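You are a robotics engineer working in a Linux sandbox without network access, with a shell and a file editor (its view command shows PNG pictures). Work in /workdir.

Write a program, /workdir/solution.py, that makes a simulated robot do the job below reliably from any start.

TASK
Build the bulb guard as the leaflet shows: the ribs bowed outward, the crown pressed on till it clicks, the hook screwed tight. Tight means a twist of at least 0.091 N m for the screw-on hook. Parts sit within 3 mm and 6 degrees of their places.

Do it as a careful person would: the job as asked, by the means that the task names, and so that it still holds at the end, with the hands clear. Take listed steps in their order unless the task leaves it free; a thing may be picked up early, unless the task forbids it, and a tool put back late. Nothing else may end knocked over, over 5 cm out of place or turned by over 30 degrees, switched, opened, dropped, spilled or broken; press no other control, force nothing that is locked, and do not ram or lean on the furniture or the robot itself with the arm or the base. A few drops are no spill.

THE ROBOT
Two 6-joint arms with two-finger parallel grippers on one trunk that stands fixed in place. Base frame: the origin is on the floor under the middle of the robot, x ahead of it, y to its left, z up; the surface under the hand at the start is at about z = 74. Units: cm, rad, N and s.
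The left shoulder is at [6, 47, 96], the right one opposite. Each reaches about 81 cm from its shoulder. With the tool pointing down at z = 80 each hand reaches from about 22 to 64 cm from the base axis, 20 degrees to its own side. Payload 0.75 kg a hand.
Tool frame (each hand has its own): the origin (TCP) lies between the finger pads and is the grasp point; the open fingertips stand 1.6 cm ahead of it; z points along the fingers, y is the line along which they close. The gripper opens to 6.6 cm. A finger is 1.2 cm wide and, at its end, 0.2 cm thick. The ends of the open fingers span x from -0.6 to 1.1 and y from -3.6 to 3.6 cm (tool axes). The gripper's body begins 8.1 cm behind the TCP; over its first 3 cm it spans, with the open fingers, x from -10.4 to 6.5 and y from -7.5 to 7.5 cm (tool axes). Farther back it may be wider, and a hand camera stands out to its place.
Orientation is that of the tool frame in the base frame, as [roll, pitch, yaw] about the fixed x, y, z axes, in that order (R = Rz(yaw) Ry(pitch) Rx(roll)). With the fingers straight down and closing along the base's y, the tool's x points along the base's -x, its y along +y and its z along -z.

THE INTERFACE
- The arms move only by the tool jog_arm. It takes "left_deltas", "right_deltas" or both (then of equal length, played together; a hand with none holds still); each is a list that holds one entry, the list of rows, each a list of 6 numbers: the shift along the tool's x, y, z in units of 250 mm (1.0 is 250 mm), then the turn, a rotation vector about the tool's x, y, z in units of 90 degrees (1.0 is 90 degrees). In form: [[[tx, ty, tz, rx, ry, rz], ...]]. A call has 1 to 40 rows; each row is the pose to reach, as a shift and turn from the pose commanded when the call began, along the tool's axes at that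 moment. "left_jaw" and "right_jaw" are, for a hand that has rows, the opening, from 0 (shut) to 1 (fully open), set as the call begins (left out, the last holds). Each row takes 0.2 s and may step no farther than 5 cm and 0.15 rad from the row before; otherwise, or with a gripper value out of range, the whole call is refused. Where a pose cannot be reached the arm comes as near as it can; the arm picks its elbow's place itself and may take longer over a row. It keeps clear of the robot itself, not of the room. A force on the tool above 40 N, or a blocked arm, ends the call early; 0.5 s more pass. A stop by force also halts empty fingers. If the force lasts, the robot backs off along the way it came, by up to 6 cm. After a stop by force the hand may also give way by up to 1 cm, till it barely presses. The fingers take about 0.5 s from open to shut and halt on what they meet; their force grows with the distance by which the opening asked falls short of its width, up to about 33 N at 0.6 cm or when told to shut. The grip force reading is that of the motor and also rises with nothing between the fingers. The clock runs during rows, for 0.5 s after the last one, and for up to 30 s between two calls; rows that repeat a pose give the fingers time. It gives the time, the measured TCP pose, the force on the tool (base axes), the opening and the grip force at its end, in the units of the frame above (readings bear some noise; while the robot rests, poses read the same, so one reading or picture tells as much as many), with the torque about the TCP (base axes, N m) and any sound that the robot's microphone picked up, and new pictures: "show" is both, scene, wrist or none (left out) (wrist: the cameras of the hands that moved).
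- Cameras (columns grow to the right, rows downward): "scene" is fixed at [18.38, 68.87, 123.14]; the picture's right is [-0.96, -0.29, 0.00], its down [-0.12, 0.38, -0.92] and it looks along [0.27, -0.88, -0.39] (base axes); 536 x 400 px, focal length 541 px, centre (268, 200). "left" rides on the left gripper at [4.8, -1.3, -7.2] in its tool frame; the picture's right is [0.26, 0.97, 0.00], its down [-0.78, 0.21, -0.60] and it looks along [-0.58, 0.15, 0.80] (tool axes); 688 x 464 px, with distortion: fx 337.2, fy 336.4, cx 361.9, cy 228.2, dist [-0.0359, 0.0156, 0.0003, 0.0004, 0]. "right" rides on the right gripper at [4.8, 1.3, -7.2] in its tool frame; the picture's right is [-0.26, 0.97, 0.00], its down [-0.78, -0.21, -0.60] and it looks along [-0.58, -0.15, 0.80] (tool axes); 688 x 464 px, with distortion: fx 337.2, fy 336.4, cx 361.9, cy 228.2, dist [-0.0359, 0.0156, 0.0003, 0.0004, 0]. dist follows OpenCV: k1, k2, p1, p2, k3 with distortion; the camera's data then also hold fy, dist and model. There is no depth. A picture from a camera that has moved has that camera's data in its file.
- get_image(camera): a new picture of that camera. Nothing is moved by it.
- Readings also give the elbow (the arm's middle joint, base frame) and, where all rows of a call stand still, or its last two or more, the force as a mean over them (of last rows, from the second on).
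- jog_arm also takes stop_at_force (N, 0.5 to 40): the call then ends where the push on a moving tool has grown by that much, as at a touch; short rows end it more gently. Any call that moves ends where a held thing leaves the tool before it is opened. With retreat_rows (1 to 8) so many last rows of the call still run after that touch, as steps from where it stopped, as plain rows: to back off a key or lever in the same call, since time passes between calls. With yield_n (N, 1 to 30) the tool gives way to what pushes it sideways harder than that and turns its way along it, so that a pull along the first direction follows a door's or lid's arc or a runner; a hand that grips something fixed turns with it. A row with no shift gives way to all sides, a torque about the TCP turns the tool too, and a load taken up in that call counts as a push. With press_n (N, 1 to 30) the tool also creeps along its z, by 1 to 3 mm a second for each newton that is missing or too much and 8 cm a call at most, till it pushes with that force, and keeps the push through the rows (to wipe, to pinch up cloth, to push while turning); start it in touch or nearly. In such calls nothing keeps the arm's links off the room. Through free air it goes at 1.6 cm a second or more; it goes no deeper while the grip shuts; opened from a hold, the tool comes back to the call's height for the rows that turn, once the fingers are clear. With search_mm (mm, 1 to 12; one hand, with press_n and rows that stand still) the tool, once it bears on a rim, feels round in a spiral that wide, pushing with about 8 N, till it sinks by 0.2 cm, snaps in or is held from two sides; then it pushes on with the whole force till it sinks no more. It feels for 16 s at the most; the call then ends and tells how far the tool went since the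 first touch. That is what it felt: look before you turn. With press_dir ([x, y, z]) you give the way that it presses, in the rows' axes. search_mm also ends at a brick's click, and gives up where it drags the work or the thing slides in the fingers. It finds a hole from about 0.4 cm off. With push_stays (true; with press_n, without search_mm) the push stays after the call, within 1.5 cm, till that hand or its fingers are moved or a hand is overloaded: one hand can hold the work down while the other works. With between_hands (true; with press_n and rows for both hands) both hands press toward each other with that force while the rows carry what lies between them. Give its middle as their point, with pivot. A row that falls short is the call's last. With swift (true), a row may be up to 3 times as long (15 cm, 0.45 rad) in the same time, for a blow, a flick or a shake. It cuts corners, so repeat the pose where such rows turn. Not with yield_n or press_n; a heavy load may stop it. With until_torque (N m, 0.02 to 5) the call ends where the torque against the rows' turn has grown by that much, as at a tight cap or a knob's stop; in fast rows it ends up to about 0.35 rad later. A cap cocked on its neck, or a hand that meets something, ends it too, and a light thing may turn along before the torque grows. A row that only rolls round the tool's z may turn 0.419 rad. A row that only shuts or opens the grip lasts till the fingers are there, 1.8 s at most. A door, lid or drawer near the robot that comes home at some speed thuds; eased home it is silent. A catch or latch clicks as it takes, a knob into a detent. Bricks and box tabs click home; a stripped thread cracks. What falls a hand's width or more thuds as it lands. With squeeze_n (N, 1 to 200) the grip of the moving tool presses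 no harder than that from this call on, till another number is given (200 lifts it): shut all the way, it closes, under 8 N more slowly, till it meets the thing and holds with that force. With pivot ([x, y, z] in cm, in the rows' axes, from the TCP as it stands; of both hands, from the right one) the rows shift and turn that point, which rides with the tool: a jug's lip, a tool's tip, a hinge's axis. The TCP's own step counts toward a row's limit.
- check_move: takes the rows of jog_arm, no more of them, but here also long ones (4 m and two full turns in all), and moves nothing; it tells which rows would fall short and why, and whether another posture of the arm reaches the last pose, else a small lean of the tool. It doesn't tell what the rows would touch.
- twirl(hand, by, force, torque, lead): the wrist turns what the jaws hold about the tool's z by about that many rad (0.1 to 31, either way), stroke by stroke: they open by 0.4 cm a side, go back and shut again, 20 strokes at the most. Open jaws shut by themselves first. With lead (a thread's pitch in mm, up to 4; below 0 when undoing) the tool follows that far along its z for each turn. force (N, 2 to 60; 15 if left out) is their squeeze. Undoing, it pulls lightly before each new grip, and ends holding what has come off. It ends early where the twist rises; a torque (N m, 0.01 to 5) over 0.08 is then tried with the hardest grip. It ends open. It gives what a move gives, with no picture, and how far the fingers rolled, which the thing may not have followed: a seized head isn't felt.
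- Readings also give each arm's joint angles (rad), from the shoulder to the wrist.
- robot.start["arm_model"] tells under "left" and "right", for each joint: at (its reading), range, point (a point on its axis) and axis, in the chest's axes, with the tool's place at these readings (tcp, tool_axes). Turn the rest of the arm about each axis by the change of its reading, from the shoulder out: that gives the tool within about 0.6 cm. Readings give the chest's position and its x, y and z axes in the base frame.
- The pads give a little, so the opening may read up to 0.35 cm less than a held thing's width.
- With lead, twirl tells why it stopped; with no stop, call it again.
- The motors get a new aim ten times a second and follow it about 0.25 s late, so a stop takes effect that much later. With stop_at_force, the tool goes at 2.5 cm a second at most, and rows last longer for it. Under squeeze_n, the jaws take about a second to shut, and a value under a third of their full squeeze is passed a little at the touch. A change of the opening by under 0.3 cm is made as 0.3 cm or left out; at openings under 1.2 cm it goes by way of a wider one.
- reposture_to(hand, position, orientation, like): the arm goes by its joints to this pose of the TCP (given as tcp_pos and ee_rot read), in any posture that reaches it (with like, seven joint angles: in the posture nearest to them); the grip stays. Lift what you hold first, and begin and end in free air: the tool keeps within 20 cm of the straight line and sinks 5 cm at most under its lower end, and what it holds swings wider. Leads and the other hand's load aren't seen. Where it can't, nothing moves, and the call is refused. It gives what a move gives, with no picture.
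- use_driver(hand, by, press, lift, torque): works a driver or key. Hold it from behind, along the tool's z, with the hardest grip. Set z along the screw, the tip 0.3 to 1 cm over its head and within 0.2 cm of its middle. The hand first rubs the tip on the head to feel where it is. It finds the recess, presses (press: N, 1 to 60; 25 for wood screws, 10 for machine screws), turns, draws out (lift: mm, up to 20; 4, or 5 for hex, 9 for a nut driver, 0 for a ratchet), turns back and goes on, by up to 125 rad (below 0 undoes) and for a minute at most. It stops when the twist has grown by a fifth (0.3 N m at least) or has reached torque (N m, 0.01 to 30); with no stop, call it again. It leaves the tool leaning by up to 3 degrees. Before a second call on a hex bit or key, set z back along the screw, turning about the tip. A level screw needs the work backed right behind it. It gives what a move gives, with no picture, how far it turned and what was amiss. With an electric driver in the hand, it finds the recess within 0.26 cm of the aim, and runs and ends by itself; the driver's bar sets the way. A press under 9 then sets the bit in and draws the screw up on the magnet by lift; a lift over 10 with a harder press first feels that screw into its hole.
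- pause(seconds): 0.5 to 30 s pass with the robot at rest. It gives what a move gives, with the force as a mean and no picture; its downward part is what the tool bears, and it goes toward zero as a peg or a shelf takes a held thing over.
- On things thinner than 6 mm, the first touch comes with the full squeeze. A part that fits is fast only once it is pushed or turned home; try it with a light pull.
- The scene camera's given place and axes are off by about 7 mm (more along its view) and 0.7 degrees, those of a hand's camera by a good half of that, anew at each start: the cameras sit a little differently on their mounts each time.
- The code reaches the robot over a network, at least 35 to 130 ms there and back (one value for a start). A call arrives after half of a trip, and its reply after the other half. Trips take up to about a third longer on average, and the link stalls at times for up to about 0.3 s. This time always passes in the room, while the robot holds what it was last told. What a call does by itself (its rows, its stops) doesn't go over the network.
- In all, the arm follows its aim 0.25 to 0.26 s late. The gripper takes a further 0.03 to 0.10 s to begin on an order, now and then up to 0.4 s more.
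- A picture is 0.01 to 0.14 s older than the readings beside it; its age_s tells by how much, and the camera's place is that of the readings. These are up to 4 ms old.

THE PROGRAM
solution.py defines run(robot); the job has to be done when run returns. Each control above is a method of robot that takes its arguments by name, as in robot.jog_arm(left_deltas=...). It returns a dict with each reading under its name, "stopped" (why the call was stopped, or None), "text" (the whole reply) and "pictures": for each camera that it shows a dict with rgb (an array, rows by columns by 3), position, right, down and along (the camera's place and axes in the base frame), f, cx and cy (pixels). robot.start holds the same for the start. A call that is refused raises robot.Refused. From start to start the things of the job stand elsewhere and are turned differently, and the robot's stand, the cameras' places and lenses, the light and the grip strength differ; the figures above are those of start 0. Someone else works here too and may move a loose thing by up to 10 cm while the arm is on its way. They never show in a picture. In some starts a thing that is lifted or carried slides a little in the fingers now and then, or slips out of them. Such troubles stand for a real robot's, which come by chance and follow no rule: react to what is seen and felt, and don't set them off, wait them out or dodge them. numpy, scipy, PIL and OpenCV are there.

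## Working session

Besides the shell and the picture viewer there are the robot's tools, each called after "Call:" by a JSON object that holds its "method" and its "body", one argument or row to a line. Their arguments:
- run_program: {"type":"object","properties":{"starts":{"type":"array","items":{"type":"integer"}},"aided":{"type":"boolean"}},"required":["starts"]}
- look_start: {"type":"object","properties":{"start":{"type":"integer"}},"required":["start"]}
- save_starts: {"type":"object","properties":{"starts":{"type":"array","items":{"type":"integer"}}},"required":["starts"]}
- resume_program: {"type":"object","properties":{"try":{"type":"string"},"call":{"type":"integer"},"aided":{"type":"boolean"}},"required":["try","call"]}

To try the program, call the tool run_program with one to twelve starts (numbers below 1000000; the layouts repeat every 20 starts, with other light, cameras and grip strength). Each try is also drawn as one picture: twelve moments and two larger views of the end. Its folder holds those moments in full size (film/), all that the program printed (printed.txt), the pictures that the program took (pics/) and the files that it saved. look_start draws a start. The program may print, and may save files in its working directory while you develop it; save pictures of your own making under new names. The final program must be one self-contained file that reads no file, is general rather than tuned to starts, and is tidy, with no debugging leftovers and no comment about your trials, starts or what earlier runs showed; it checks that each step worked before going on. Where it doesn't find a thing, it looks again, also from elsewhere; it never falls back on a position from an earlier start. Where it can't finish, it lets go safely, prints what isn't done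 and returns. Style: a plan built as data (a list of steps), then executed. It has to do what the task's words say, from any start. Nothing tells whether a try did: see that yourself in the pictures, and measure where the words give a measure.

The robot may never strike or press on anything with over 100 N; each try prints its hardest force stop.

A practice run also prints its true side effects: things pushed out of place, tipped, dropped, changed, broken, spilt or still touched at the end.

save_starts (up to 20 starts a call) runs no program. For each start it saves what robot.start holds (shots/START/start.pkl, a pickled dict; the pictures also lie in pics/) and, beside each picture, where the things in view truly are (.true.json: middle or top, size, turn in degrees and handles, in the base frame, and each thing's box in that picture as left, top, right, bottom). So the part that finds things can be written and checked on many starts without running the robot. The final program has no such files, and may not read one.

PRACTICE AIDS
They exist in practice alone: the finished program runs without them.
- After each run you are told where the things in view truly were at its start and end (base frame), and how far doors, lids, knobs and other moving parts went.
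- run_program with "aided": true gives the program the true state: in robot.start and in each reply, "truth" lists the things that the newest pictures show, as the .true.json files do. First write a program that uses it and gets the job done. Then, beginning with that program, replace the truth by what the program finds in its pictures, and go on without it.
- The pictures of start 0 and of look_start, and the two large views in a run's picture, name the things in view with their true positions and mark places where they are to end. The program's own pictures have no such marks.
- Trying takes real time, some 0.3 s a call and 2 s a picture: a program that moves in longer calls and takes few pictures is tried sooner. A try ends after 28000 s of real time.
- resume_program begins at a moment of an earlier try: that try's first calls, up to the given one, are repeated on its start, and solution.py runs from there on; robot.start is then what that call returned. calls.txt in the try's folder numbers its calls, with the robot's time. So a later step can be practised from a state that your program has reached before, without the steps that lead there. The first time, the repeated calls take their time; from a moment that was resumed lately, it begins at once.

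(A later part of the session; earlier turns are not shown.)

```bash
cd /workdir && cat src/g_job.py
```

```text
# ---------------------------------------------------------------- the job

# Heights over the collar's underside, and over the crown's.
BUSH_SEAT, RIB_SEAT, HOOP_SEAT, CROWN_SEAT, RIB_TOP = 0.4, 0.25, 7.02, 13.05, 14.05
BOSS_TOP, STUD_TOP = 2.53, 3.33
NUT_GRIP = 1.9  # the TCP's height over the hook's underside
SLOT_AZIMUTHS = (30, 90, 150, 210)  # in the order in which the left hand fills them; the right one mirrors it
PITCH = 0.14
OVER_STUD = upright((0, 0, CROWN_SEAT + STUD_TOP + NUT_GRIP + 1))
RIM_GRIPS = [about("z", gap) @ shift(3.6, 0, 0.62) @ about("z", askew) @ about("x", side) @ pinch((0, 0, 0), 0, -90)
             for gap in range(30, 360, 60) for askew in (0, 12, -12, 24, -24) for side in (90, -90)]
JOSTLED, PINCHED = spread(0.05, yaw=0.5), spread(0.1, 0.05, 0.7, 1)
RUNNING, TIGHT = 0.11, 0.16  # N m as read at the wrist, where some of it is friction


def is_seated(offset):
    return offset[2] < 0.25


class Builder(Handler):
    def __init__(self, robot):
        super().__init__(robot)
        self.turner, self.steadier, self.rim = None, None, None

    def find_board(self):
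        """Finds the jig board, and with it how each arm's readings differ from the truth."""
        belief = self.belief
        for hand, arm in self.arms.items():
            arm.reposture(arm.joints_for(upright((30, 24 * SIDE[hand], 109))))
        before = belief.snapshot()
        for (x, y, z), hands in itertools.product([(37, 22, 107), (34, 16, 110), (41, 26, 108)], (HANDS, HANDS[::-1])):
            for hand in hands:
                arm = self.arms[hand]
                arm.follow([arm.joints_for(upright((x, y * SIDE[hand], z), 0, -20))], pace=3, opening=FULL_OPENING)
                arm.relax()
                picture = self.picture(hand)
                belief.fit([picture], without=belief.things(), rough=[([hand], 30)])
                if hand == hands[0]:
                    stances = [shift(z=76) @ about("z", yaw) for yaw in range(-15, 16, 3)]
                    grid = np.arange(30, 62.0), np.arange(-25, 26.0)
                    belief.put("board", None, belief.scan(picture, PROBES["board"], None, stances, *grid)[0][1],
                               spread(4, 1, 0, 5))
                    belief.put("holders", "board", np.eye(4), spread())
                    for name, spot in zip(RIBS, HOLDERS):
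                        self.haunts[name] = {"board": shift(*spot) @ about("y", 3.2)}
                        belief.put(name, "board", self.haunts[name]["board"], spread(0.03, 0.02, 1, 1))
                if agreement(belief.fit([picture], rough=[(belief.things(), 50)])) < 0.7:
                    belief.restore(before)
                    break
            else:
                return
        raise Trouble("the jig board was not found")

    def survey(self):
        belief = self.belief
        if "board" not in belief.things():
            self.find_board()
        for hand, y in (("left", 12), ("right", -12), ("left", 22), ("right", -22)):
            if self.view(hand, apply(belief.where("board"), (0, y, 0)), 34):
                self.look(hand)
                for name in LOOSE:
                    if name not in belief.things():
                        self.spot(name)
                self.rest(hand)
            if hand == "right" and not belief.missing:
                return
        self.recover()

    def in_the_way(self, site):
        return [name for name, distance in KEEP_AWAY.items() if self.belief.parent[name] == "board"
                and np.linalg.norm(self.belief.where(name, "board")[:2, 3] - site[:2, 3]) < distance]

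    def move_collar(self, reach):
        """Stands the collar, with all that is on it, at the site that leaves the hands the most reach."""
        board, here = self.belief.where("board"), self.belief.where("collar", "board")[:2, 3]

        def worth(site):
            return reach(board @ site) - 0.6 * len(self.in_the_way(site)) - 0.02 * np.linalg.norm(site[:2, 3] - here)

        if not self.holder("collar"):
            self.site = max((shift(x, y) for x in np.arange(-11.4, 0.1) for y in np.arange(-20, 20.1, 0.25)), key=worth)
            for name in sorted(self.in_the_way(self.site) + [arm.load for arm in self.arms.values() if arm.load],
                               key=lambda name: not self.holder(name)):
                if self.holder(name) or name in self.in_the_way(self.site):
                    self.park(name)
        self.put_down("collar", self.take("collar", turned(board @ self.site @ about("z", 30), 60))[1])
        self.restlessness["collar"] = JOSTLED

    def set_collar(self):
        """Stands the collar where both hands reach their slots from straight above."""
        def reach(place):
            slots = [arm.spare(place @ about("z", SIDE[hand] * azimuth) @ shift(SLOT_RADIUS, 0, 3.2) @ RIB_GRIP)
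                     for hand, arm in self.arms.items() for azimuth in SLOT_AZIMUTHS[:3]]
            return min(*slots, self.arms["right"].spare(place @ OVER_STUD) + 0.3, 2.5)

        self.move_collar(reach)

    def set_guard(self):
        """Moves the guard if the hand that is to turn the hook hardly reaches over it."""
        belief = self.belief
        hand = self.holder("hook") or max(HANDS, key=lambda hand: SIDE[hand] * belief.where("hook")[1, 3])

        def reach(place):
            return min(self.arms[hand].spare(place @ OVER_STUD), self.arms[OTHER[hand]].spare(place @ OVER_STUD) + 8, 3)

        if self.holder("collar") or reach(belief.where("collar")) < (0.3 if self.holder("hook") else 1.3):
            self.move_collar(reach)

    def is_fitted(self, name):
        return self.belief.parent[name] == "collar"

    def seat_for(self, name, onto, seats, most_lean=90):
        """Fetches a part; returns the hand and the seat, of those on the other thing, that suits its grip."""
        goals = [self.belief.where(onto) @ seat for seat in seats]
        hand, goal = self.fetch(name, goals, most_lean)
        return hand, next(seat for seat, other in zip(seats, goals) if other is goal)

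    def set_bush(self):
        if self.is_fitted("bush"):
            return
        _, seat = self.seat_for("bush", "collar", turned(shift(z=BUSH_SEAT), 30))
        self.bring("bush", "collar", seat, (3.0, 1.9))
        if not self.sink("bush", "collar", seat, COLLAR_TOP - BUSH_SEAT, range(10), is_seated):
            raise Trouble("the bush did not go into the collar")
        self.let_go("bush", "collar", seat, spread(0.03, 0.03, 0.3), 5.4)

    def seat_of(self, rib):
        return about("z", 60 * round(heading(self.belief.where(rib, "collar")) / 60)) @ shift(SLOT_RADIUS, 0, RIB_SEAT)

    def free_slot(self, hand):
        """The seat in the next empty slot on this hand's side."""
        taken = [heading(self.seat_of(rib)) for rib in RIBS if self.is_fitted(rib)]
        for azimuth in SLOT_AZIMUTHS + (270, 330):
            turn = 60 * round((SIDE[hand] * azimuth - heading(self.belief.where("collar"))) / 60)
            if all(abs(wrapped(turn - other)) > 30 for other in taken):
                return about("z", turn) @ shift(SLOT_RADIUS, 0, RIB_SEAT)

    def next_rib(self, loose):
        """The rib that is in hand; else one that has fallen, once it can be got at; else the next in its holder."""
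        for name in sorted(loose, key=lambda name: (not self.holder(name), not self.has_fallen(name))):
            with contextlib.suppress(NoGrip):
                if self.has_fallen(name):
                    self.take(name, [self.belief.where(name)])
                return name
        raise Trouble("a fallen rib lies where no hand gets at it")

    def set_rib(self, count):
        belief, loose = self.belief, [name for name in RIBS if not self.is_fitted(name)]
        if len(RIBS) - len(loose) >= count:
            return
        name = self.next_rib(loose)
        if self.is_held_across(name):
            self.hand_over(name)
        seat = self.free_slot(self.holder(name) or max(HANDS, key=lambda hand: SIDE[hand] * belief.where(name)[1, 3]))
        hand, _ = self.take(name, [belief.where("collar") @ seat])
        arm = self.arms[hand]
        for attempts in np.split(np.arange(24), 3):
            # Against plain wood the camera sees exactly where the rib's foot hangs.
            hanging = self.free_spot(name, [hand], 16) @ about("z", heading(belief.where(name, "board"))) @ shift(z=3)
            self.travel(hand, hanging @ belief.where(hand, name))
            belief.loosen(name, spread(0.05, 0.1, 1, 0.3))
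            self.check(name, "board", ())
            if attempts[0] or np.linalg.norm((belief.where(hand, name) - RIB_GRIP)[:3, 3]) > 0.7:
                self.feel_foot(name)
            self.bring(name, "collar", seat, (3.0, 2.1))
            if self.sink(name, "collar", seat, COLLAR_TOP - RIB_SEAT, attempts, is_seated, coax=3):
                self.draw_collar_back(name, seat)
                return self.let_go(name, "collar", seat @ about("y", 2.7), spread(0.03, 0.03, 1.5, 1.5), 1.9)
            arm.move(shift(z=1.8) @ arm.tool, pace=0.7)
        raise Trouble(f"the {name} did not go into its slot")

    def feel_foot(self, rib):
        """Touches a hanging rib down on the board, to learn how far it has slid in the fingers."""
        belief, arm = self.belief, self.arms[self.holder(rib)]
        arm.move(shift(z=1.2 - belief.where(rib, "board")[2, 3]) @ arm.tool, pace=0.5)
        for _ in range(8):
            foot = apply(arm.tool, arm.point)
            arm.nudge(foot - (0, 0, 0.4), pace=0.2, free=False)
            if apply(arm.tool, arm.point)[2] > foot[2] - 0.1:
                break
        self.check(rib, "board", ())
        debug("felt", belief.where(rib, "board")[2, 3], belief.where(arm.hand, rib)[:3, 3] - RIB_GRIP[:3, 3], show=True)  # DEBUG
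        belief.loosen(rib, spread(0.05, 0.5, 1, 0.3))
        belief.touches(rib, "board")
        arm.move(shift(z=3) @ arm.tool, pace=0.7)
        self.check(rib, "board", ())

    def draw_collar_back(self, rib, seat):
        """Slides the collar back to its site by the rib that the hand still holds in it."""
        belief, arm = self.belief, self.arms[self.holder(rib)]
        stray = np.r_[(belief.where("board") @ self.site - belief.where("collar"))[:2, 3], 0]
        if 0.8 < np.linalg.norm(stray) < 3:
            arm.move(shift(*stray) @ arm.tool, pace=0.3, free=False)
            belief.put("collar", "board", flat(belief.where(rib, "board") @ inverse(seat)), spread(0.2, yaw=2))
            arm.nudge((belief.where("collar") @ seat)[:3, 3] - (0, 0, 0.1), pace=0.2, free=False)
            self.check(rib, "collar", ())
            debug("drawn", stray, belief.where(rib, "collar")[:3, 3] - seat[:3, 3], (belief.where("board") @ self.site - belief.where("collar"))[:2, 3])  # DEBUG

    def set_hoop(self):
        belief = self.belief
        if self.is_fitted("hoop"):
            return
        hand, over = self.seat_for("hoop", "collar", turned(shift(z=RIB_TOP - 0.8) @ about("z", 30), 60))
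        x, y = (over @ belief.where(hand, "hoop"))[:2, 3]
        seat = about("z", heading(over) - wrapped(np.arctan2(y, x) / DEG - 30, 60)) @ shift(z=HOOP_SEAT)
        self.bring("hoop", "collar", seat, np.array([RIB_TOP + 1.5, 12.2, 10.8, 10.0]) - HOOP_SEAT)
        for name in RIBS:
            belief.put(name, "collar", self.seat_of(name) @ about("y", 0.7), spread(0.03, 0.03, 1.5, 1.5))
        self.let_go("hoop", "collar", seat, spread(0.1, 0.15, 1.5), 1.0)

    def lean_of(self, rib):
        """How far a fitted rib leans outward, in degrees."""
        return untwist(inverse(self.seat_of(rib)) @ self.belief.local[rib])[4] / DEG

    def gap_at(self, rib):
        """How far the hoop stands off a fitted rib."""
        return apply(self.belief.where("hoop", rib), (0, 0, 0.7))[0] + 5.55 - 2.42

    def raise_hoop(self, rib):
        """Frees a rib whose ledge is caught inside the hoop, by raising the hoop a little with the next rib."""
        belief = self.belief
        beside = [other for other in RIBS if 30 < abs(heading(belief.where(other, rib))) < 90]
        _, hand, other = max((self.best_grip(hand, other, GRASP["rib"].grips, [belief.where(other)])[0], hand, other)
                             for hand in HANDS for other in beside)
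        arm = self.arms[hand]
        self.rest(OTHER[hand])
        self.close_on(hand, other, RIB_GRIP)
        low = apply(arm.tool, TIP)
        for height in (0.55, 0.0):
            arm.settle(low + (0, 0, height), 0.18, 4)
            debug("raise", hand, other, apply(arm.tool, TIP) - low, show=True)  # DEBUG
        arm.nudge(low - (0, 0, 0.2), pace=0.2, free=False)
        arm.grip(1.9)
        arm.move(shift(z=4) @ arm.tool, 2 * LEAN, pace=0.7)
        return arm

    def spread_ribs(self, arm, rib):
        """Pushes this rib and the opposite one out against the hoop, by opening the fingers between their tips."""
        belief = self.belief
        grip = min((about("z", heading(self.seat_of(rib))) @ pinch((0, 0, RIB_TOP - 0.75), yaw) for yaw in (90, -90)),
                   key=lambda grip: abs(arm.chain.solve(belief.where("collar") @ grip, arm.angles)[0][5]))
        self.travel(arm.hand, shift(z=2.5) @ belief.where("collar") @ grip, 3.5)
        for _ in range(2):
            self.look(arm.hand)
            arm.move(belief.where("collar") @ grip, pace=0.7)
            arm.settle(apply(belief.where("collar") @ grip, TIP), 0.07)
        debug("spread", apply(inverse(belief.where("collar") @ grip) @ arm.tool, TIP) - TIP, show=True)  # DEBUG
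        for opening in (4.6, 5.0, 5.35, 5.7, 3.5):
            arm.grip(opening)
        arm.move(shift(z=2.5) @ arm.tool, 2 * LEAN, pace=0.7)

    def true_ribs(self):
        """Sets right any rib that the hoop has left leaning in."""
        belief, arm = self.belief, self.upper_first()[-1]
        for _ in range(7):
            self.view(arm.hand, apply(belief.where("collar"), (0, 0, 10)), 21, steeps=(75, 65, 55, 45))
            self.look(arm.hand)
            caught, leaning = max(RIBS, key=self.gap_at), min(RIBS, key=self.lean_of)
            debug("leans", np.array([self.lean_of(rib) for rib in RIBS]), "gaps", np.array([self.gap_at(rib) for rib in RIBS]), belief.local["hoop"][:3, 3], show=self.lean_of(leaning) < -0.8 or _)  # DEBUG
            if self.gap_at(caught) > 0.46:
                arm = self.raise_hoop(caught)
            elif self.lean_of(leaning) < -0.8:
                self.spread_ribs(arm, leaning)
            else:
                return
            for name in RIBS:
                belief.loosen(name, spread(tip=1.5, yaw=1))
            belief.loosen("hoop", spread(0.15, 0.05, 1))
            belief.loosen("collar", 2 * JOSTLED)

    def watch(self, hand, height):
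        """Turns a free hand's camera on the guard at this height."""
        if not self.view(hand, apply(self.belief.where("collar"), (0, 0, height)), 25, steeps=(20, 30, 10, 40, 50)):
            raise Trouble(f"the {hand} camera cannot see the guard")

    def set_crown(self):
        belief = self.belief
        if self.clicked:
            return
        hand, seat = self.seat_for("crown", "collar", turned(shift(z=CROWN_SEAT), 30))
        arm, cameras = self.arms[hand], [OTHER[hand]]

        def rib_tops():
            return np.mean([apply(inverse(seat) @ belief.local[rib], (0.48, 0, 13.8))[:2] for rib in RIBS], 0)

        self.bring("crown", "collar", seat, (2.6,))
        self.watch(OTHER[hand], RIB_TOP - 3)
        self.restlessness.update({rib: spread(tip=0.4) for rib in RIBS})
        self.bring("crown", "collar", seat, (2.5, 1.8), cameras)
        self.heard = ""
        if not self.sink("crown", "collar", seat, RIB_TOP - CROWN_SEAT, range(8),
                         lambda offset: offset[2] < 0.45 and np.linalg.norm(offset[:2]) < 0.35, rib_tops, cameras):
            raise Trouble("the crown did not go over the ribs' tips")
        for force in (6, 12, 12, 18, 18):
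            for _ in range(3):
                if "snap" not in self.heard and np.linalg.norm(belief.where("crown", "collar")[:2, 3]) > 0.12:
                    arm.settle(apply(belief.where("collar"), (0, 0, CROWN_SEAT + 0.25)), 0.08)
                    self.check("crown", "collar", cameras)
                    debug("crown centred", belief.where("crown", "collar")[:3, 3] - seat[:3, 3], untwist(inverse(seat) @ belief.where("crown", "collar"))[3:] / DEG)  # DEBUG
            arm.push(force)
            debug("crown press", force, self.heard, belief.where("crown", "collar")[:3, 3] - seat[:3, 3])  # DEBUG
            if "snap" in self.heard:
                break
        else:
            raise Trouble("the crown did not click")
        self.clicked = True
        for rib in RIBS:
            belief.put(rib, "collar", self.seat_of(rib), spread(0.03, 0.03, 0.5, 1))
            self.restlessness.pop(rib)
        belief.loosen("collar", 3 * JOSTLED)
        self.let_go("crown", "collar", seat, spread(0.05, 0.05, 0.3), 4.0)

    def reach_rim(self, hand):
        """Brings a hand's open fingers around the crown's rim, from the side and between two ribs."""
        belief, arm = self.belief, self.arms[hand]
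        self.rest(hand)
        room = self.obstacles(hand, ["crown"])

        def worth(grip):
            tools = [belief.where("collar") @ grip @ shift(z=back) for back in (0, -5)]
            angles = [arm.joints_for(tool) for tool in tools]
            if any(q is None for q in angles):
                return -np.inf
            return (min(*map(arm.room, angles), 2) + min(*map(room.for_body, tools), 3)
                    + 2 * min(room.for_fingers(tools[0], 2.8), 1) - 0.3 * abs(angles[0][3]))

        self.rim = max((shift(*belief.local["crown"][:3, 3]) @ grip for grip in RIM_GRIPS), key=worth)
        self.travel(hand, belief.where("collar") @ self.rim @ shift(z=-5), 2.8)
        for back in (2, 0):
            if not self.look(*HANDS).get("collar", False):
                self.lose("collar", "is not where it was")
            arm.move(belief.where("collar") @ self.rim @ shift(z=-back), pace=1.0)
        self.restlessness["collar"] = PINCHED

    def pinch_rim(self, hand):
        arm = self.arms[hand]
        self.look(*HANDS)
        arm.settle(apply(self.belief.where("collar") @ self.rim, TIP), 0.12)
        arm.grip(0.0, rows=5)
        self.steadier = hand
        self.check_rim()

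    def check_rim(self):
        if not 0.9 < self.arms[self.steadier].opening < 1.4:
            self.belief.loosen("collar", NUDGED)
            self.let_rim_go(levelled=False)
            raise Trouble("the steadying hand does not have the crown's rim")

    def level_guard(self, within):
        """Moves the hand on the crown's rim till the guard stands flat, to so many degrees."""
        belief, hand = self.belief, self.steadier
        for _ in range(5):
            standing = flat(belief.where("collar", "board"))
            debug("level", untwist(inverse(standing) @ belief.where("collar", "board")) / spread(1, 1, 1, 1), belief.local["hoop"][:2, 3], "call", self.n)  # DEBUG
            if tilt(belief.where("collar", "board")) < within:
                return
            self.arms[hand].move(belief.where("board") @ standing @ belief.where(hand, "collar"), pace=0.15, free=False)
            belief.put("collar", "board", standing, spread(0.25, 0.1, 1.5, 1.5))
            self.look(*HANDS)

    def let_rim_go(self, levelled=True):
        """Opens the steadying hand on a guard that stands flat: one that dropped back would toss its hoop."""
        try:
            if levelled:
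                self.look(*HANDS)
                self.level_guard(0.6)
        finally:
            self.arms[self.steadier].grip(3.2)
            self.steadier = None

    def back_off(self, arm):
        if arm.hand == self.steadier:
            self.let_rim_go()
        super().back_off(arm)

    def has_bitten(self, arm):
        """Lifts the hook a little; says whether the guard hangs from it."""
        belief, hand = self.belief, arm.hand
        self.let_rim_go(levelled=False)
        self.look(*HANDS)
        standing, hanging, low = belief.where("collar", "board"), belief.where("collar", hand), belief.where("hook")[:3, 3]
        gap = belief.where("hook", "crown")[2, 3]
        arm.settle(low + [0, 0, 0.65], 0.2)
        rise = belief.where("hook")[2, 3] - low[2]
        self.pictures = [self.picture(camera) for camera in HANDS]
        seen = self.which("collar", "board", [standing, belief.where(hand, "board") @ hanging], spread(0.15, 0.15, 1, 1))
        debug("pull", seen, rise, gap, belief.where("hook", "crown")[2, 3], show=True)  # DEBUG
        if seen is None or belief.where("hook", "crown")[2, 3] - gap > rise / 2:
            return False
        arm.settle(low, 0.15)
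        belief.put("collar", "board", flat(standing), spread(0.2, 0.1, 1, 2))
        return True

    def straighten_hook(self, hand):
        """Sets a hook down again that does not lie along the axis about which the hand rolls."""
        held = self.belief.where("hook", hand)
        if np.linalg.norm(held[:2, 3] - (0.1, 0)) > 0.3 or tilt(held) < 175:
            debug("askew", held[:3, 3], tilt(held), show=True)  # DEBUG
            self.recover()
            self.rest(OTHER[hand])
            self.park("hook")
            raise Trouble("the hook sat askew in the fingers")

    def start_hook(self):
        """Sets the hook on the steadied crown's stud and turns it till the thread bites."""
        belief = self.belief
        self.set_guard()
        if not self.holder("hook"):
            self.find("hook")
            debug("hook yaw", heading(belief.where("hook", "board")))  # DEBUG
        hand, seat = self.seat_for("hook", "crown", turned(shift(z=STUD_TOP - 1.5), 30), most_lean=0)
        arm = self.arms[hand]
        self.straighten_hook(hand)
        roll = arm.chain.solve(belief.where("crown") @ seat @ belief.where(hand, "hook"), arm.angles)[0] @ arm.chain.roll
        seat = seat @ shift(z=1.5) @ about("z", (roll + 2.6) / DEG)
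        self.bring("hook", "crown", seat, (1.8,))
        self.reach_rim(OTHER[hand])
        for _ in range(4):
            self.pinch_rim(OTHER[hand])
            self.bring("hook", "crown", seat, (0.9,), [OTHER[hand]])
            self.straighten_hook(hand)
            self.sink("hook", "crown", seat, 0.0, range(3),
                      lambda offset: offset[2] < 0.15 and np.linalg.norm(offset[:2]) < 0.2, cameras=[OTHER[hand]])
            arm.screw(5.2, force=4)
            self.look(*HANDS)
            debug("rolled", (inverse(seat) @ belief.where("hook", "crown"))[:3, 3], tilt(belief.where("hook", "crown")), self.heard)  # DEBUG
            if self.has_bitten(arm):
                self.turner = hand
                self.restlessness.pop("hook")
                return self.note_hook(STUD_TOP - PITCH / 2, belief.where("hook", hand))
            arm.roll(-5.2, 0.3)
        raise Trouble("the hook's thread did not bite")

    def note_hook(self, height, held):
        turn = about("z", heading(self.belief.where(self.turner, "crown") @ held))
        self.belief.put("hook", "crown", shift(z=height) @ turn, spread(0.02, 0.1, 0.3, 8))

    def turn_hook(self, arm):
        """Rolls the hand to the end of its stroke; says whether the hook came tight on the way.

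        It turns quickly while the twist is low, and by small steps once that rises.
        """
        twists = []
        while arm.rolled < 2.9:
            twists.append(arm.inch(0.08))
            if twists[-1] > TIGHT and np.maximum(np.subtract(twists, RUNNING), 0).sum() > 0.32:
                debug("twists", np.array(twists), show=True)  # DEBUG
                return True
            if len(twists) > 1 and max(twists[-2:]) < RUNNING:
                debug("twists", np.array(twists), arm.rolled)  # DEBUG
                if arm.rolled > 2.1 or not arm.roll(2.2 - arm.rolled, 0.1, until_torque=0.1):
                    break
                twists = []
        return False

    def regrip_hook(self, arm, height):
        """Opens the fingers, rolls them back and shuts them again on the nut, which stands at this height."""
        belief = self.belief
        arm.grip(5.0)
        arm.roll(-np.pi, 0.4)
        self.look(arm.hand)
        self.level_guard(2.0)
        nut = apply(belief.where("crown"), (0, 0, height + NUT_GRIP - PITCH / 4))
        goal = upright(nut, heading(arm.tool) + 180)
        debug("regrip", untwist(inverse(arm.tool) @ goal) / spread(1, 1, 1, 1))  # DEBUG
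        if tilt(inverse(goal) @ arm.tool) > 1.0:
            arm.move(goal, pace=0.5)
        arm.settle(nut + arm.tool[:3, :3] @ TIP, 0.15)
        arm.grip(0.0, rows=4)

    def tighten_hook(self):
        """Runs the hook down by half turns while the other hand steadies the crown."""
        belief, hand = self.belief, self.turner
        arm, grasp = self.arms[hand], GRASP["hook"]
        if arm.opening > grasp.widest:
            self.close_on(hand, "hook", max((grip for grip, lean in grasp.grips if not lean),
                                            key=lambda grip: (belief.where("hook", hand) @ grip)[0, 0]))
            self.reach_rim(OTHER[hand])
        self.pinch_rim(OTHER[hand])
        height = belief.local["hook"][2, 3]
        for _ in range(18):
            self.check_rim()
            if arm.rolled > 1.0:
                self.regrip_hook(arm, height)
                height = max(height - PITCH / 2, BOSS_TOP)
            if not grasp.narrowest < arm.opening < grasp.widest:
                raise Trouble("the fingers have lost the hook's nut")
            held = belief.where("hook", hand)
            if self.turn_hook(arm):
                debug("strokes", _, arm.opening, show=True)  # DEBUG
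                arm.relax()
                belief.loosen("collar", spread(0.3, 0.1, 1.5, 8))
                return self.note_hook(BOSS_TOP, held)
            self.note_hook(height, held)
        raise Trouble("the hook did not come tight")

    def release(self, arm):
        """Opens a hand, over a free place if it carries a part, and takes it clear."""
        if arm.load:
            self.shed(arm.load)
        if arm.hand == self.steadier:
            self.let_rim_go()
        else:
            arm.grip(arm.opening + 2.5)
        if self.obstacles(arm.hand).clearance(arm.tool, arm.opening) < 2.5:
            arm.move(arm.tool @ shift(z=-5.5), 5 * LEAN, pace=1.0)

    def withdraw(self):
        arms = self.upper_first()
        for arm in arms:
            self.release(arm)
        for arm in arms:
            self.rest(arm.hand)

    def give_up(self):
        """Lets go of everything as gently as it still can be done."""
        for arm in self.upper_first() if "board" in self.belief.things() else ():
            try:
                self.back_off(arm)
                self.release(arm)
                self.rest(arm.hand)
            except (Trouble, self.robot.Refused) as trouble:
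                print(f"the {arm.hand} hand could not be taken clear: {trouble}")

    def inspect(self):
        """Looks whether the guard stands on the board with every part in its place."""
        belief, shown = self.belief, set()
        belief.put("collar", "board", flat(belief.local["collar"]), spread(0.3, yaw=3))
        self.restlessness["collar"] = JOSTLED
        for hand in HANDS:
            if self.view(hand, apply(belief.where("collar"), (0, 0, 9)), 30, steeps=(35, 45, 25, 55)):
                shown |= {name for name, right in self.look(hand).items() if right}
                debug("inspect", {n: round(float(v[0]), 2) for n, v in self.seen.items()}, belief.local["hook"][2, 3])  # DEBUG
                self.rest(hand)
            if shown >= set(belief.family("collar")):
                return
        raise Trouble("not seen in place: " + ", ".join(sorted(set(belief.family("collar")) - shown)))
```

```bash
cd /workdir && cat src/f_hands.py src/h_plan.py
```

```text
# ---------------------------------------------------------------- handling parts

SIDE = {"left": 1, "right": -1}
OTHER = {"left": "right", "right": "left"}
LOOSE = ("collar", "crown", "hoop", "bush", "hook")
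IN_HAND = np.array([0.01, 0.003, 0.02, 0.05 * DEG, 0.05 * DEG, 0.1 * DEG])
GRIPPED = np.array([0.1, 0.2, 0.05, 2 * DEG, 1 * DEG, 2 * DEG])
RADIUS = {"collar": 3.9, "bush": 2.5, "hoop": 5.9, "crown": 4.3, "hook": 1.7, "rib": 0.0}
KEEP_AWAY = {"bush": 7.5, "hoop": 13.0, "crown": 14.5, "hook": 14.0}  # from where the guard is built
VANTAGES = [(30, (58, 48, 70, 35), (0, 30, -30, 60)), (36, (75, 62, 50), (50, -50, 0))]  # distance, steeps, sides


class NoGrip(Trouble):
    """No hand can take a part in a way that suits its goal."""


def pinch(at, yaw, lean=0.0):
    """The tool pose with the fingertips at this point, leaning about the line along which they close."""
    return upright(at, yaw, lean) @ shift(*-TIP)


def grips(at, every, yaws=(0,)):
    """Tool poses all around a part, each with its lean."""
    return [(about("z", turn) @ shift(z=0.008 * abs(lean)) @ pinch(at, yaw, lean), abs(lean))
            for turn in range(0, 360, every) for yaw in yaws for lean in (0, 8, -8, 16, -16, 26, -26)]


def side_grips(points, every, slants):
    """Tool poses all around a part's length, slanted by so much from its axis."""
    return [(shift(*at) @ about("z", turn) @ about("y", slant) @ pinch((0, 0, -0.25), yaw), abs(slant - slants[0]))
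            for at in points for turn in range(0, 360, every) for slant in slants for yaw in (0, 180)]


def turned(place, every):
    return [place @ about("z", turn) for turn in range(0, 360, every)]


def flat(local):
    return shift(*local[:2, 3]) @ about("z", heading(local))


# What the opening may read in a hold, how far the fingers open for it, and the grips in the part's frame.
Grasp = namedtuple("Grasp", "narrowest widest opening grips")
RIB_GRIP = pinch((0.75, 0, 11.2), 0)
GRASP = {"collar": Grasp(1.45, 1.95, 3.6, grips((3.0, 0, 0.45), 30, (90, -90))),
         "bush": Grasp(3.65, 4.2, 5.8, grips((0, 0, 1.7), 30)),
         "rib": Grasp(0.65, 1.15, 3.0, [(RIB_GRIP, 0)]),
         "hoop": Grasp(0.12, 0.55, 2.4, grips((5.74, 0, 0.5), 60, (90, -90))),
         "crown": Grasp(2.0, 2.5, 4.2, grips((0, 0, 1.45), 30)),
         "hook": Grasp(2.15, 2.7, 4.6, grips((-0.24, 0, 0.22), 180)),
         "guard": Grasp(2.0, 2.5, 4.2, grips((0, 0, 14.5), 30)),
         "lying rib": Grasp(0.2, 1.15, 2.4, side_grips([(2.2, 0, 8.1), (0, 0, 1.5)], 90, (90, 105, 120)))}


class Handler(Cell):
    """Finds parts, picks them up and sets them down."""

    def __init__(self, robot):
        super().__init__(robot)
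        self.site, self.clicked = np.eye(4), False
        self.haunts = {}  # for each part, the places from or to which it has been carried

    def upper_first(self):
        return sorted(self.arms.values(), key=lambda arm: -arm.tool[2, 3])

    def aside(self, hand):
        goal = upright((26, 28 * SIDE[hand], self.belief.where("board")[2, 3] + 27), -25 * SIDE[hand])
        if np.linalg.norm(self.arms[hand].tool[:3, 3] - goal[:3, 3]) > 4:
            self.travel(hand, goal)

    def rest(self, hand):
        if not self.arms[hand].load:
            self.aside(hand)

    def view(self, hand, target, distance, steeps=(80, 65, 50), sides=(0, 30, -30, 60, -60)):
        """Brings a free hand's camera to where it sees this point ahead of its fingertips."""
        arm, room = self.arms[hand], self.obstacles(hand)
        aim = self.mounts[hand] @ about("x", 17)
        outward = np.arctan2(*(target - arm.chain.points[0])[1::-1]) / DEG
        for steep, side in itertools.product(steeps, sides):
            camera = shift(*target) @ about("z", outward + side - 90) @ about("x", -90 - steep) @ shift(z=-distance)
            goal = camera @ about("z", 180) @ inverse(aim)
            if room.clearance(goal, FULL_OPENING) > 3 and arm.joints_for(goal) is not None:
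                self.travel(hand, goal, FULL_OPENING)
                return True
        return False

    def lose(self, name, why):
        self.belief.missing.add(name)
        raise Trouble(f"the {name} {why}")

    def spot_lying(self, rib, hand, target):
        """Searches for a rib that lies near this point, in the newest picture and two from other sides."""
        belief, pictures = self.belief, self.pictures
        for side in (1, -1):
            former = f"former camera {side}"
            belief.put(former, pictures[0].camera, np.eye(4), spread())
            belief.attach(former, "board", spread())
            pictures[0].camera = former
            if self.view(hand, target, 27, (50, 60, 40), side * np.array([55, 70, 40, 25])):
                self.look(hand)
                pictures = self.pictures + pictures
        self.pictures = pictures
        poses = belief.lying_ribs(pictures) if len(pictures) > 1 else []
        return self.which(rib, "board", poses, TUMBLED / 2, 0.75, 6) is not None

    def find(self, name):
        """Looks for a part, first where it was last known and then all along the board."""
        belief = self.belief
        near = np.clip(belief.where(name, "board")[:2, 3], (-8, -30), (8, 30)) if name in belief.local else (0, 0)
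        spots = sorted(itertools.product((-7, 7), (-28, -10, 10, 28)), key=lambda spot: abs(spot[1] - near[1]))
        for number, (x, y) in enumerate([near, near] + spots):
            target = apply(belief.where("board"), (x, y, 2))
            free = sorted((hand for hand in HANDS if not self.arms[hand].load), key=lambda hand: -SIDE[hand] * target[1])
            hand = free[-1] if number == 1 and abs(target[1]) < 12 else free[0]
            self.rest(OTHER[hand])
            if self.view(hand, target, *VANTAGES[number % 2]):
                self.look(hand)
                if (any(self.which(name, parent, [local], spread(0.15, 0.3, 3, 3), 0.75, 8) is not None
                        for parent, local in self.haunts.get(name, {}).items())
                        or (self.spot_lying(name, hand, target) if name in RIBS else self.spot(name, propped=True))):
                    debug("found", name, belief.parent[name], belief.local[name][:3, 3], tilt(belief.local[name]), "view", number, show=True)  # DEBUG
                    return
        raise Trouble(f"the {name} is nowhere to be seen")

    def back_off(self, arm):
        """Opens a hand unless it carries a part, and draws it away from what it is close to."""
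        name = arm.load
        if name:
            arm.grip(0.0)
        if name and arm.opening < 0.12:
            self.disown(name)
        if not arm.load:
            arm.grip(arm.opening + 1.0)
        for _ in range(3):
            if self.obstacles(arm.hand).clearance(arm.tool, arm.opening) < 1.2:
                arm.move(shift(z=1.5) @ arm.tool if arm.load else arm.tool @ shift(z=-2), 5 * LEAN, pace=0.7)

    def disown(self, name):
        self.belief.put(name, "board", flat(self.belief.where(name, "board")), spread())
        self.belief.missing.add(name)
        self.restlessness.pop(name, None)

    def recover(self):
        """Gets the hands clear and finds again what has gone astray."""
        belief = self.belief
        if "board" not in belief.things():
            return
        for arm in self.upper_first():
            self.back_off(arm)
            name = arm.load
            if name and not (self.look(arm.hand).get(name, True)
                             and (tilt(belief.local[name]) > 140 or self.is_held_across(name))):
                self.shed(name)
        if "collar" in belief.things() and not self.holder("collar"):
            belief.put("collar", "board", flat(belief.local["collar"]), spread(0.3, yaw=3))
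        for name in sorted(belief.missing, key=lambda name: name != "collar"):
            self.find(name)

    def has_fallen(self, name):
        return name in RIBS and not self.holder(name) and tilt(self.belief.where(name)) > 45

    def is_held_across(self, name):
        return name in RIBS and self.holder(name) and apply(inverse(self.belief.local[name]), TIP)[2] < 9.5

    def grasp(self, name):
        if name == "collar" and self.clicked:
            return GRASP["guard"]
        return GRASP["lying rib" if self.has_fallen(name) else kind(name)]

    def best_grip(self, hand, name, candidates, goals):
        """The worth, grip and goal that best suit both the part where it is and the part at that goal."""
        arm, room, here = self.arms[hand], self.obstacles(hand, [*self.belief.family(name), OTHER[hand]]), self.belief.where(name)

        def worth(tool):
            if arm.spare(shift(z=2.5) @ tool) < -0.8 or tool[2, 2] > -0.5:
                return -np.inf
            body = min(room.for_body(shift(z=z) @ tool) for z in (0, 3))
            fingers = room.for_fingers(tool, self.grasp(name).opening)
            q = arm.joints_for(shift(z=2.5) @ tool, lean=LEAN) if body > 0.8 and fingers > 0.15 else None
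            if q is None:
                return -np.inf
            return min(body, 4) + 3 * min(fingers, 1) + min(arm.room(q), 2 * arm.spare(tool) - 1, 2.5) - 0.3 * abs(q[5])

        ranked = sorted(((0 if self.holder(name) else worth(here @ grip) - lean / 8), k)
                        for k, (grip, lean) in enumerate(candidates))
        best = (-np.inf, None, None)
        for at_start, k in ranked[::-1]:
            if at_start + 8.5 <= best[0] or np.isinf(at_start):
                break
            for goal in goals:
                total = at_start + worth(goal @ candidates[k][0])
                if total > best[0]:
                    best = (total, candidates[k][0], goal)
        return best

    def take(self, name, goals, most_lean=90):
        """Picks a part up with the hand and grip that suit one of its goals best; returns hand and goal."""
        belief, hand = self.belief, self.holder(name)
        if hand:
            options = {hand: self.best_grip(hand, name, [(belief.where(hand, name), 0)], goals)}
        else:
            candidates = [(grip, lean) for grip, lean in self.grasp(name).grips if lean <= most_lean]
            options = {hand: self.best_grip(hand, name, candidates, goals) for hand in HANDS}
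        hand = max(options, key=lambda hand: options[hand][0])
        _, grip, goal = options[hand]
        if grip is None:
            raise NoGrip(f"no hand has a grip on the {name}")
        if not self.holder(name):
            self.rest(OTHER[hand])
            self.close_on(hand, name, grip)
            self.haunts.setdefault(name, {}).setdefault(belief.parent[name], belief.local[name])
            belief.attach(name, hand, GRIPPED)
            self.restlessness[name] = IN_HAND
            self.arms[hand].move(shift(z=2.5) @ self.arms[hand].tool, 2 * LEAN, pace=0.7)
            self.look(hand)
        return hand, goal

    def fetch(self, name, goals, most_lean=90):
        """Takes a part; one that lies awkwardly is first set down at a better place."""
        try:
            return self.take(name, goals, most_lean)
        except NoGrip:
            self.park(name)
            return self.take(name, goals, most_lean)

    def close_on(self, hand, name, grip):
        """Comes down on a part, looking on the way, and shuts the fingers on it."""
        arm, belief, grasp = self.arms[hand], self.belief, self.grasp(name)
        hover = max(z for z in (2.5, 4.0, 6.0) if z == 2.5 or arm.spare(shift(z=z) @ belief.where(name) @ grip) > 1)
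        for height in (hover, 2.4, 0.0):
            goal = shift(z=height) @ belief.where(name) @ grip
            if height == hover:
                self.travel(hand, goal, grasp.opening)
            else:
                arm.move(goal, pace=1.0)
                arm.settle(apply(goal, TIP), 0.15)
            if not self.look(hand).get(name, height == 0):
                if self.holder(name):
                    raise Trouble(f"the {hand} camera does not see the {name} in the other hand")
                self.lose(name, "is not where it was")
        arm.settle(apply(belief.where(name) @ grip, TIP), 0.15)
        arm.grip(0.0, rows=5)
        if not grasp.narrowest < arm.opening < grasp.widest:
            raise Trouble(f"the {hand} hand did not get the {name} (opening {arm.opening} cm)")

    def hand_over(self, name):
        """Holds a rib up, so that the other hand can take it by its top."""
        belief, giver = self.belief, self.arms[self.holder(name)]
        taker, held = self.arms[OTHER[giver.hand]], belief.where(giver.hand, name)
        self.rest(taker.hand)
        room = self.obstacles(giver.hand, [taker.hand])

        def worth(place):
            given = giver.joints_for(place @ held)
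            taken = None if given is None else taker.joints_for(shift(z=6) @ place @ RIB_GRIP)
            if taken is None:
                return -np.inf
            clear = min(room.clearance(place @ held, 3), room.for_body(place @ held @ shift(z=-8)))
            return min(giver.room(given), taker.room(taken), clear, 4) - abs(given[3])

        height = belief.where("board")[2, 3] + 12
        place = max((shift(x, y * SIDE[giver.hand], height) @ about("z", turn)
                     for x in (30, 35, 40) for y in (-6, 6, 12, 18) for turn in range(0, 360, 20)), key=worth)
        self.travel(giver.hand, place @ held)
        self.look(giver.hand)
        belief.loosen(giver.hand, spread(0.5, 0.5, 1, 1))
        self.close_on(taker.hand, name, RIB_GRIP)
        belief.attach(name, taker.hand, GRIPPED)
        giver.grip(2.6)
        giver.move(giver.tool @ shift(z=-4), pace=1.0)
        self.aside(taker.hand)
        self.aside(giver.hand)

    def bring(self, name, onto, seat, heights, cameras=()):
        """Brings a held part to these heights over its seat on another thing, looking at each of them."""
        belief, hand = self.belief, self.holder(name)
        arm = self.arms[hand]
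        if onto != "board":
            self.haunts[name][onto] = seat
        for height in heights:
            goal = shift(z=height) @ belief.where(onto) @ seat @ belief.where(hand, name)
            if np.linalg.norm(untwist(inverse(arm.tool) @ goal) * (1, 1, 1, 10, 10, 10)) > 3.8:
                self.travel(hand, goal)
            else:
                arm.move(goal, pace=1.0)
                arm.settle(apply(goal, arm.point))
            self.check(name, onto, cameras)

    def check(self, name, onto, cameras):
        """Looks whether a held part, and what it is to go on, are as believed."""
        seen, base = self.look(self.holder(name), *cameras), self.belief.root(onto)
        if not seen.get(name, True):
            raise Trouble(f"the {name} has shifted in the fingers")
        if base != "board" and not seen.get(base, True):
            self.lose(base, "is not where it was")

    def sink(self, name, onto, seat, depth, attempts, is_home, mouth=lambda: 0, cameras=(), coax=0):
        """Touches a held part down lightly around an opening, so far over its seat, till it is home.

        A part that keeps catching in the opening's mouth is coaxed with a wiggle under this force.
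        """
        belief, hand = self.belief, self.holder(name)
        arm = self.arms[hand]

        def place(x, y, z):
            return belief.where(onto) @ seat @ shift(x, y, z)

        def offset():
            return (inverse(seat) @ belief.where(name, onto))[:3, 3]

        # An arm that is held up by what it touches slides away from its shoulder.
        outward = (place(0, 0, 0)[:3, 3] - arm.chain.points[1]) @ place(0, 0, 0)[:3, :2]
        slides, stalls = [0.15 * outward / np.linalg.norm(outward)], 0
        for attempt in itertools.count(attempts[0]):
            reached = min(offset()[2], depth)
            if reached < depth - 0.3 and stalls < 2:
                aim, stalls = np.zeros(2), stalls + 1
                arm.move(place(0, 0, reached - 0.3) @ belief.where(hand, name), pace=0.2, free=False)
            elif attempt > attempts[-1]:
                return False
            else:
                around = 0.02 * np.sqrt(attempt) * np.array([np.cos(2.4 * attempt), np.sin(2.4 * attempt)])
                aim, stalls, reached = mouth() + around - 0.6 * np.mean(slides, 0), 0, depth
                arm.move(place(*aim, depth + 0.4) @ belief.where(hand, name), pace=0.5, free=False)
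                arm.settle(place(*aim, depth + 0.3)[:3, 3])
            first = aim  # DEBUG
            while reached > -0.1:
                arm.nudge(place(*aim, max(reached - 0.35, -0.2))[:3, 3], pace=0.2, free=False)
                if offset()[2] > reached - 0.15:
                    break
                reached = offset()[2]
                aim = aim * (reached > depth - 0.3)
            landed = offset()  # DEBUG
            self.check(name, onto, cameras)
            debug("sink", name, hand, attempt, "aim", first, "landed", landed, "seen", offset(), "tilt", untwist(inverse(seat) @ belief.where(name, onto))[3:] / DEG, "mouth", mouth(), "call", self.n)  # DEBUG
            if offset()[2] > depth - 0.3:
                slides.append(np.clip(offset()[:2] - aim, -0.3, 0.3))
                if coax and attempt > 1 and np.abs(offset()[:2]).max() < 0.15:
                    before = belief.where(onto)[:2, 3]  # DEBUG
                    arm.push(coax, wiggle=0.05)
                    belief.loosen(onto, spread(0.2, yaw=2))
                    self.check(name, onto, cameras)
                    debug("coaxed", offset(), "moved", belief.where(onto)[:2, 3] - before)  # DEBUG
            if is_home(offset()):
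                return True

    def let_go(self, name, parent, local, sigma, opening):
        """Opens the hand on a part that now rests at this pose, draws back and looks whether it does."""
        belief, hand = self.belief, self.holder(name)
        arm = self.arms[hand]
        arm.grip(opening)
        self.restlessness.pop(name)
        belief.put(name, parent, local, sigma)
        top = max(apply(belief.where(other), MESHES[kind(other)].cloud)[:, 2].max()
                  for other in belief.family(belief.root(name)))
        arm.move(shift(z=max(top + 1.0 - apply(arm.tool, TIP)[2], 3.0)) @ arm.tool, 4 * LEAN, pace=1.0)
        if not self.look(hand).get(name, False):
            self.lose(name, "is not where it was let go")

    def put_down(self, name, goal):
        """Stands a held part on the board."""
        arm, belief = self.arms[self.holder(name)], self.belief
        seat = inverse(belief.where("board")) @ goal
        self.bring(name, "board", seat, (2.4, 0.6))
        arm.nudge((belief.where("board") @ seat)[:3, 3] - (0, 0, 0.2), pace=0.3, free=False)
        self.let_go(name, "board", flat(belief.where(name, "board")), spread(0.15, yaw=2), arm.opening + 1.6)

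    def free_spot(self, name, hands, height=9.0, inset=3.0):
        """A place on the board for a part: near it, free, and within easy reach of one of these hands."""
        belief, radius = self.belief, RADIUS[kind(name)]
        board, here = belief.where("board"), belief.where(name, "board")[:2, 3]
        others = np.vstack([apply(belief.where(other, "board"), MESHES[kind(other)].cloud)
                            for other in belief.things() if other not in (name, "board")])
        low, tall = cKDTree(others[:, :2]), cKDTree(np.vstack([others[others[:, 2] > 8, :2], [[99, 99]]]))

        def worth(spot):
            reach = max(self.arms[hand].spare(board @ upright((*spot, height))) for hand in hands)
            margins = (low.query(spot)[0] - radius - 2, tall.query(spot)[0] - (8 if radius else 4), reach - 1.5,
                       np.linalg.norm(spot - self.site[:2, 3]) - KEEP_AWAY.get(name, 0), 1.5)
            return min(margins) - 0.03 * np.linalg.norm(spot - here)

        spots = itertools.product(*[np.arange(radius + inset - half, half - radius - inset) for half in BOARD_HALF])
        return board @ shift(*max(np.array(list(spots)), key=worth))

    def park(self, name):
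        """Moves a part to a free place on the board."""
        spot = self.free_spot(name, [self.holder(name)] if self.holder(name) else HANDS)
        self.put_down(name, self.take(name, turned(spot, 30))[1])

    def shed(self, name):
        """Lets a part go just over a free place, however it hangs in the fingers."""
        belief, hand = self.belief, self.holder(name)
        arm, place = self.arms[hand], belief.where(name)
        lowest = apply(place, MESHES[kind(name)].cloud)[:, 2].min()
        spot = self.free_spot(name, [hand], arm.tool[2, 3] - lowest + 3, 11 if name in RIBS else 4)
        self.travel(hand, shift(*spot[:3, 3] - (*place[:2, 3], lowest - 2.5)) @ arm.tool)
        arm.move(shift(z=-2.1) @ arm.tool, pace=0.4, free=False)
        arm.grip(arm.opening + 1.6)
        self.disown(name)
        arm.move(shift(z=6) @ arm.tool, 5 * LEAN, pace=1.0)
# ---------------------------------------------------------------- the plan

PLAN = [
    ("find the jig board and the parts", Builder.survey),
    ("stand the collar within reach of both hands", Builder.set_collar),
    ("seat the bush in the collar", Builder.set_bush),
    *[(f"stand rib {count} of 6 in a slot, bowed outward", Builder.set_rib, count) for count in range(1, 7)],
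    ("lower the hoop over the ribs", Builder.set_hoop),
    ("stand the ribs out against the hoop", Builder.true_ribs),
    ("press the crown on till it clicks", Builder.set_crown),
    ("start the hook on the crown's stud", Builder.start_hook),
    ("screw the hook tight", Builder.tighten_hook),
    ("take the hands clear", Builder.withdraw),
    ("look the finished guard over", Builder.inspect),
]
TRIES = 6


def carry_out(builder, text, action, *arguments):
    """Does one step of the plan, recovering and trying again where it goes wrong."""
    for attempt in range(TRIES):
        try:
            if attempt:
                builder.recover()
            action(builder, *arguments)
            return True
        except Exception as trouble:  # a refused call or a failed fit must not leave a part in the air either
            print(f"{text}: {trouble}")
            if not isinstance(trouble, Trouble): import traceback, sys; traceback.print_exc(file=sys.stdout)  # DEBUG
    return False


def run(robot):
    builder = Builder(robot)
    for number, step in enumerate(PLAN):
        if not carry_out(builder, *step):
            builder.give_up()
            print("Not done: " + "; ".join(text for text, *_ in PLAN[number:]))
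            return
    print("The bulb guard is built.")
```

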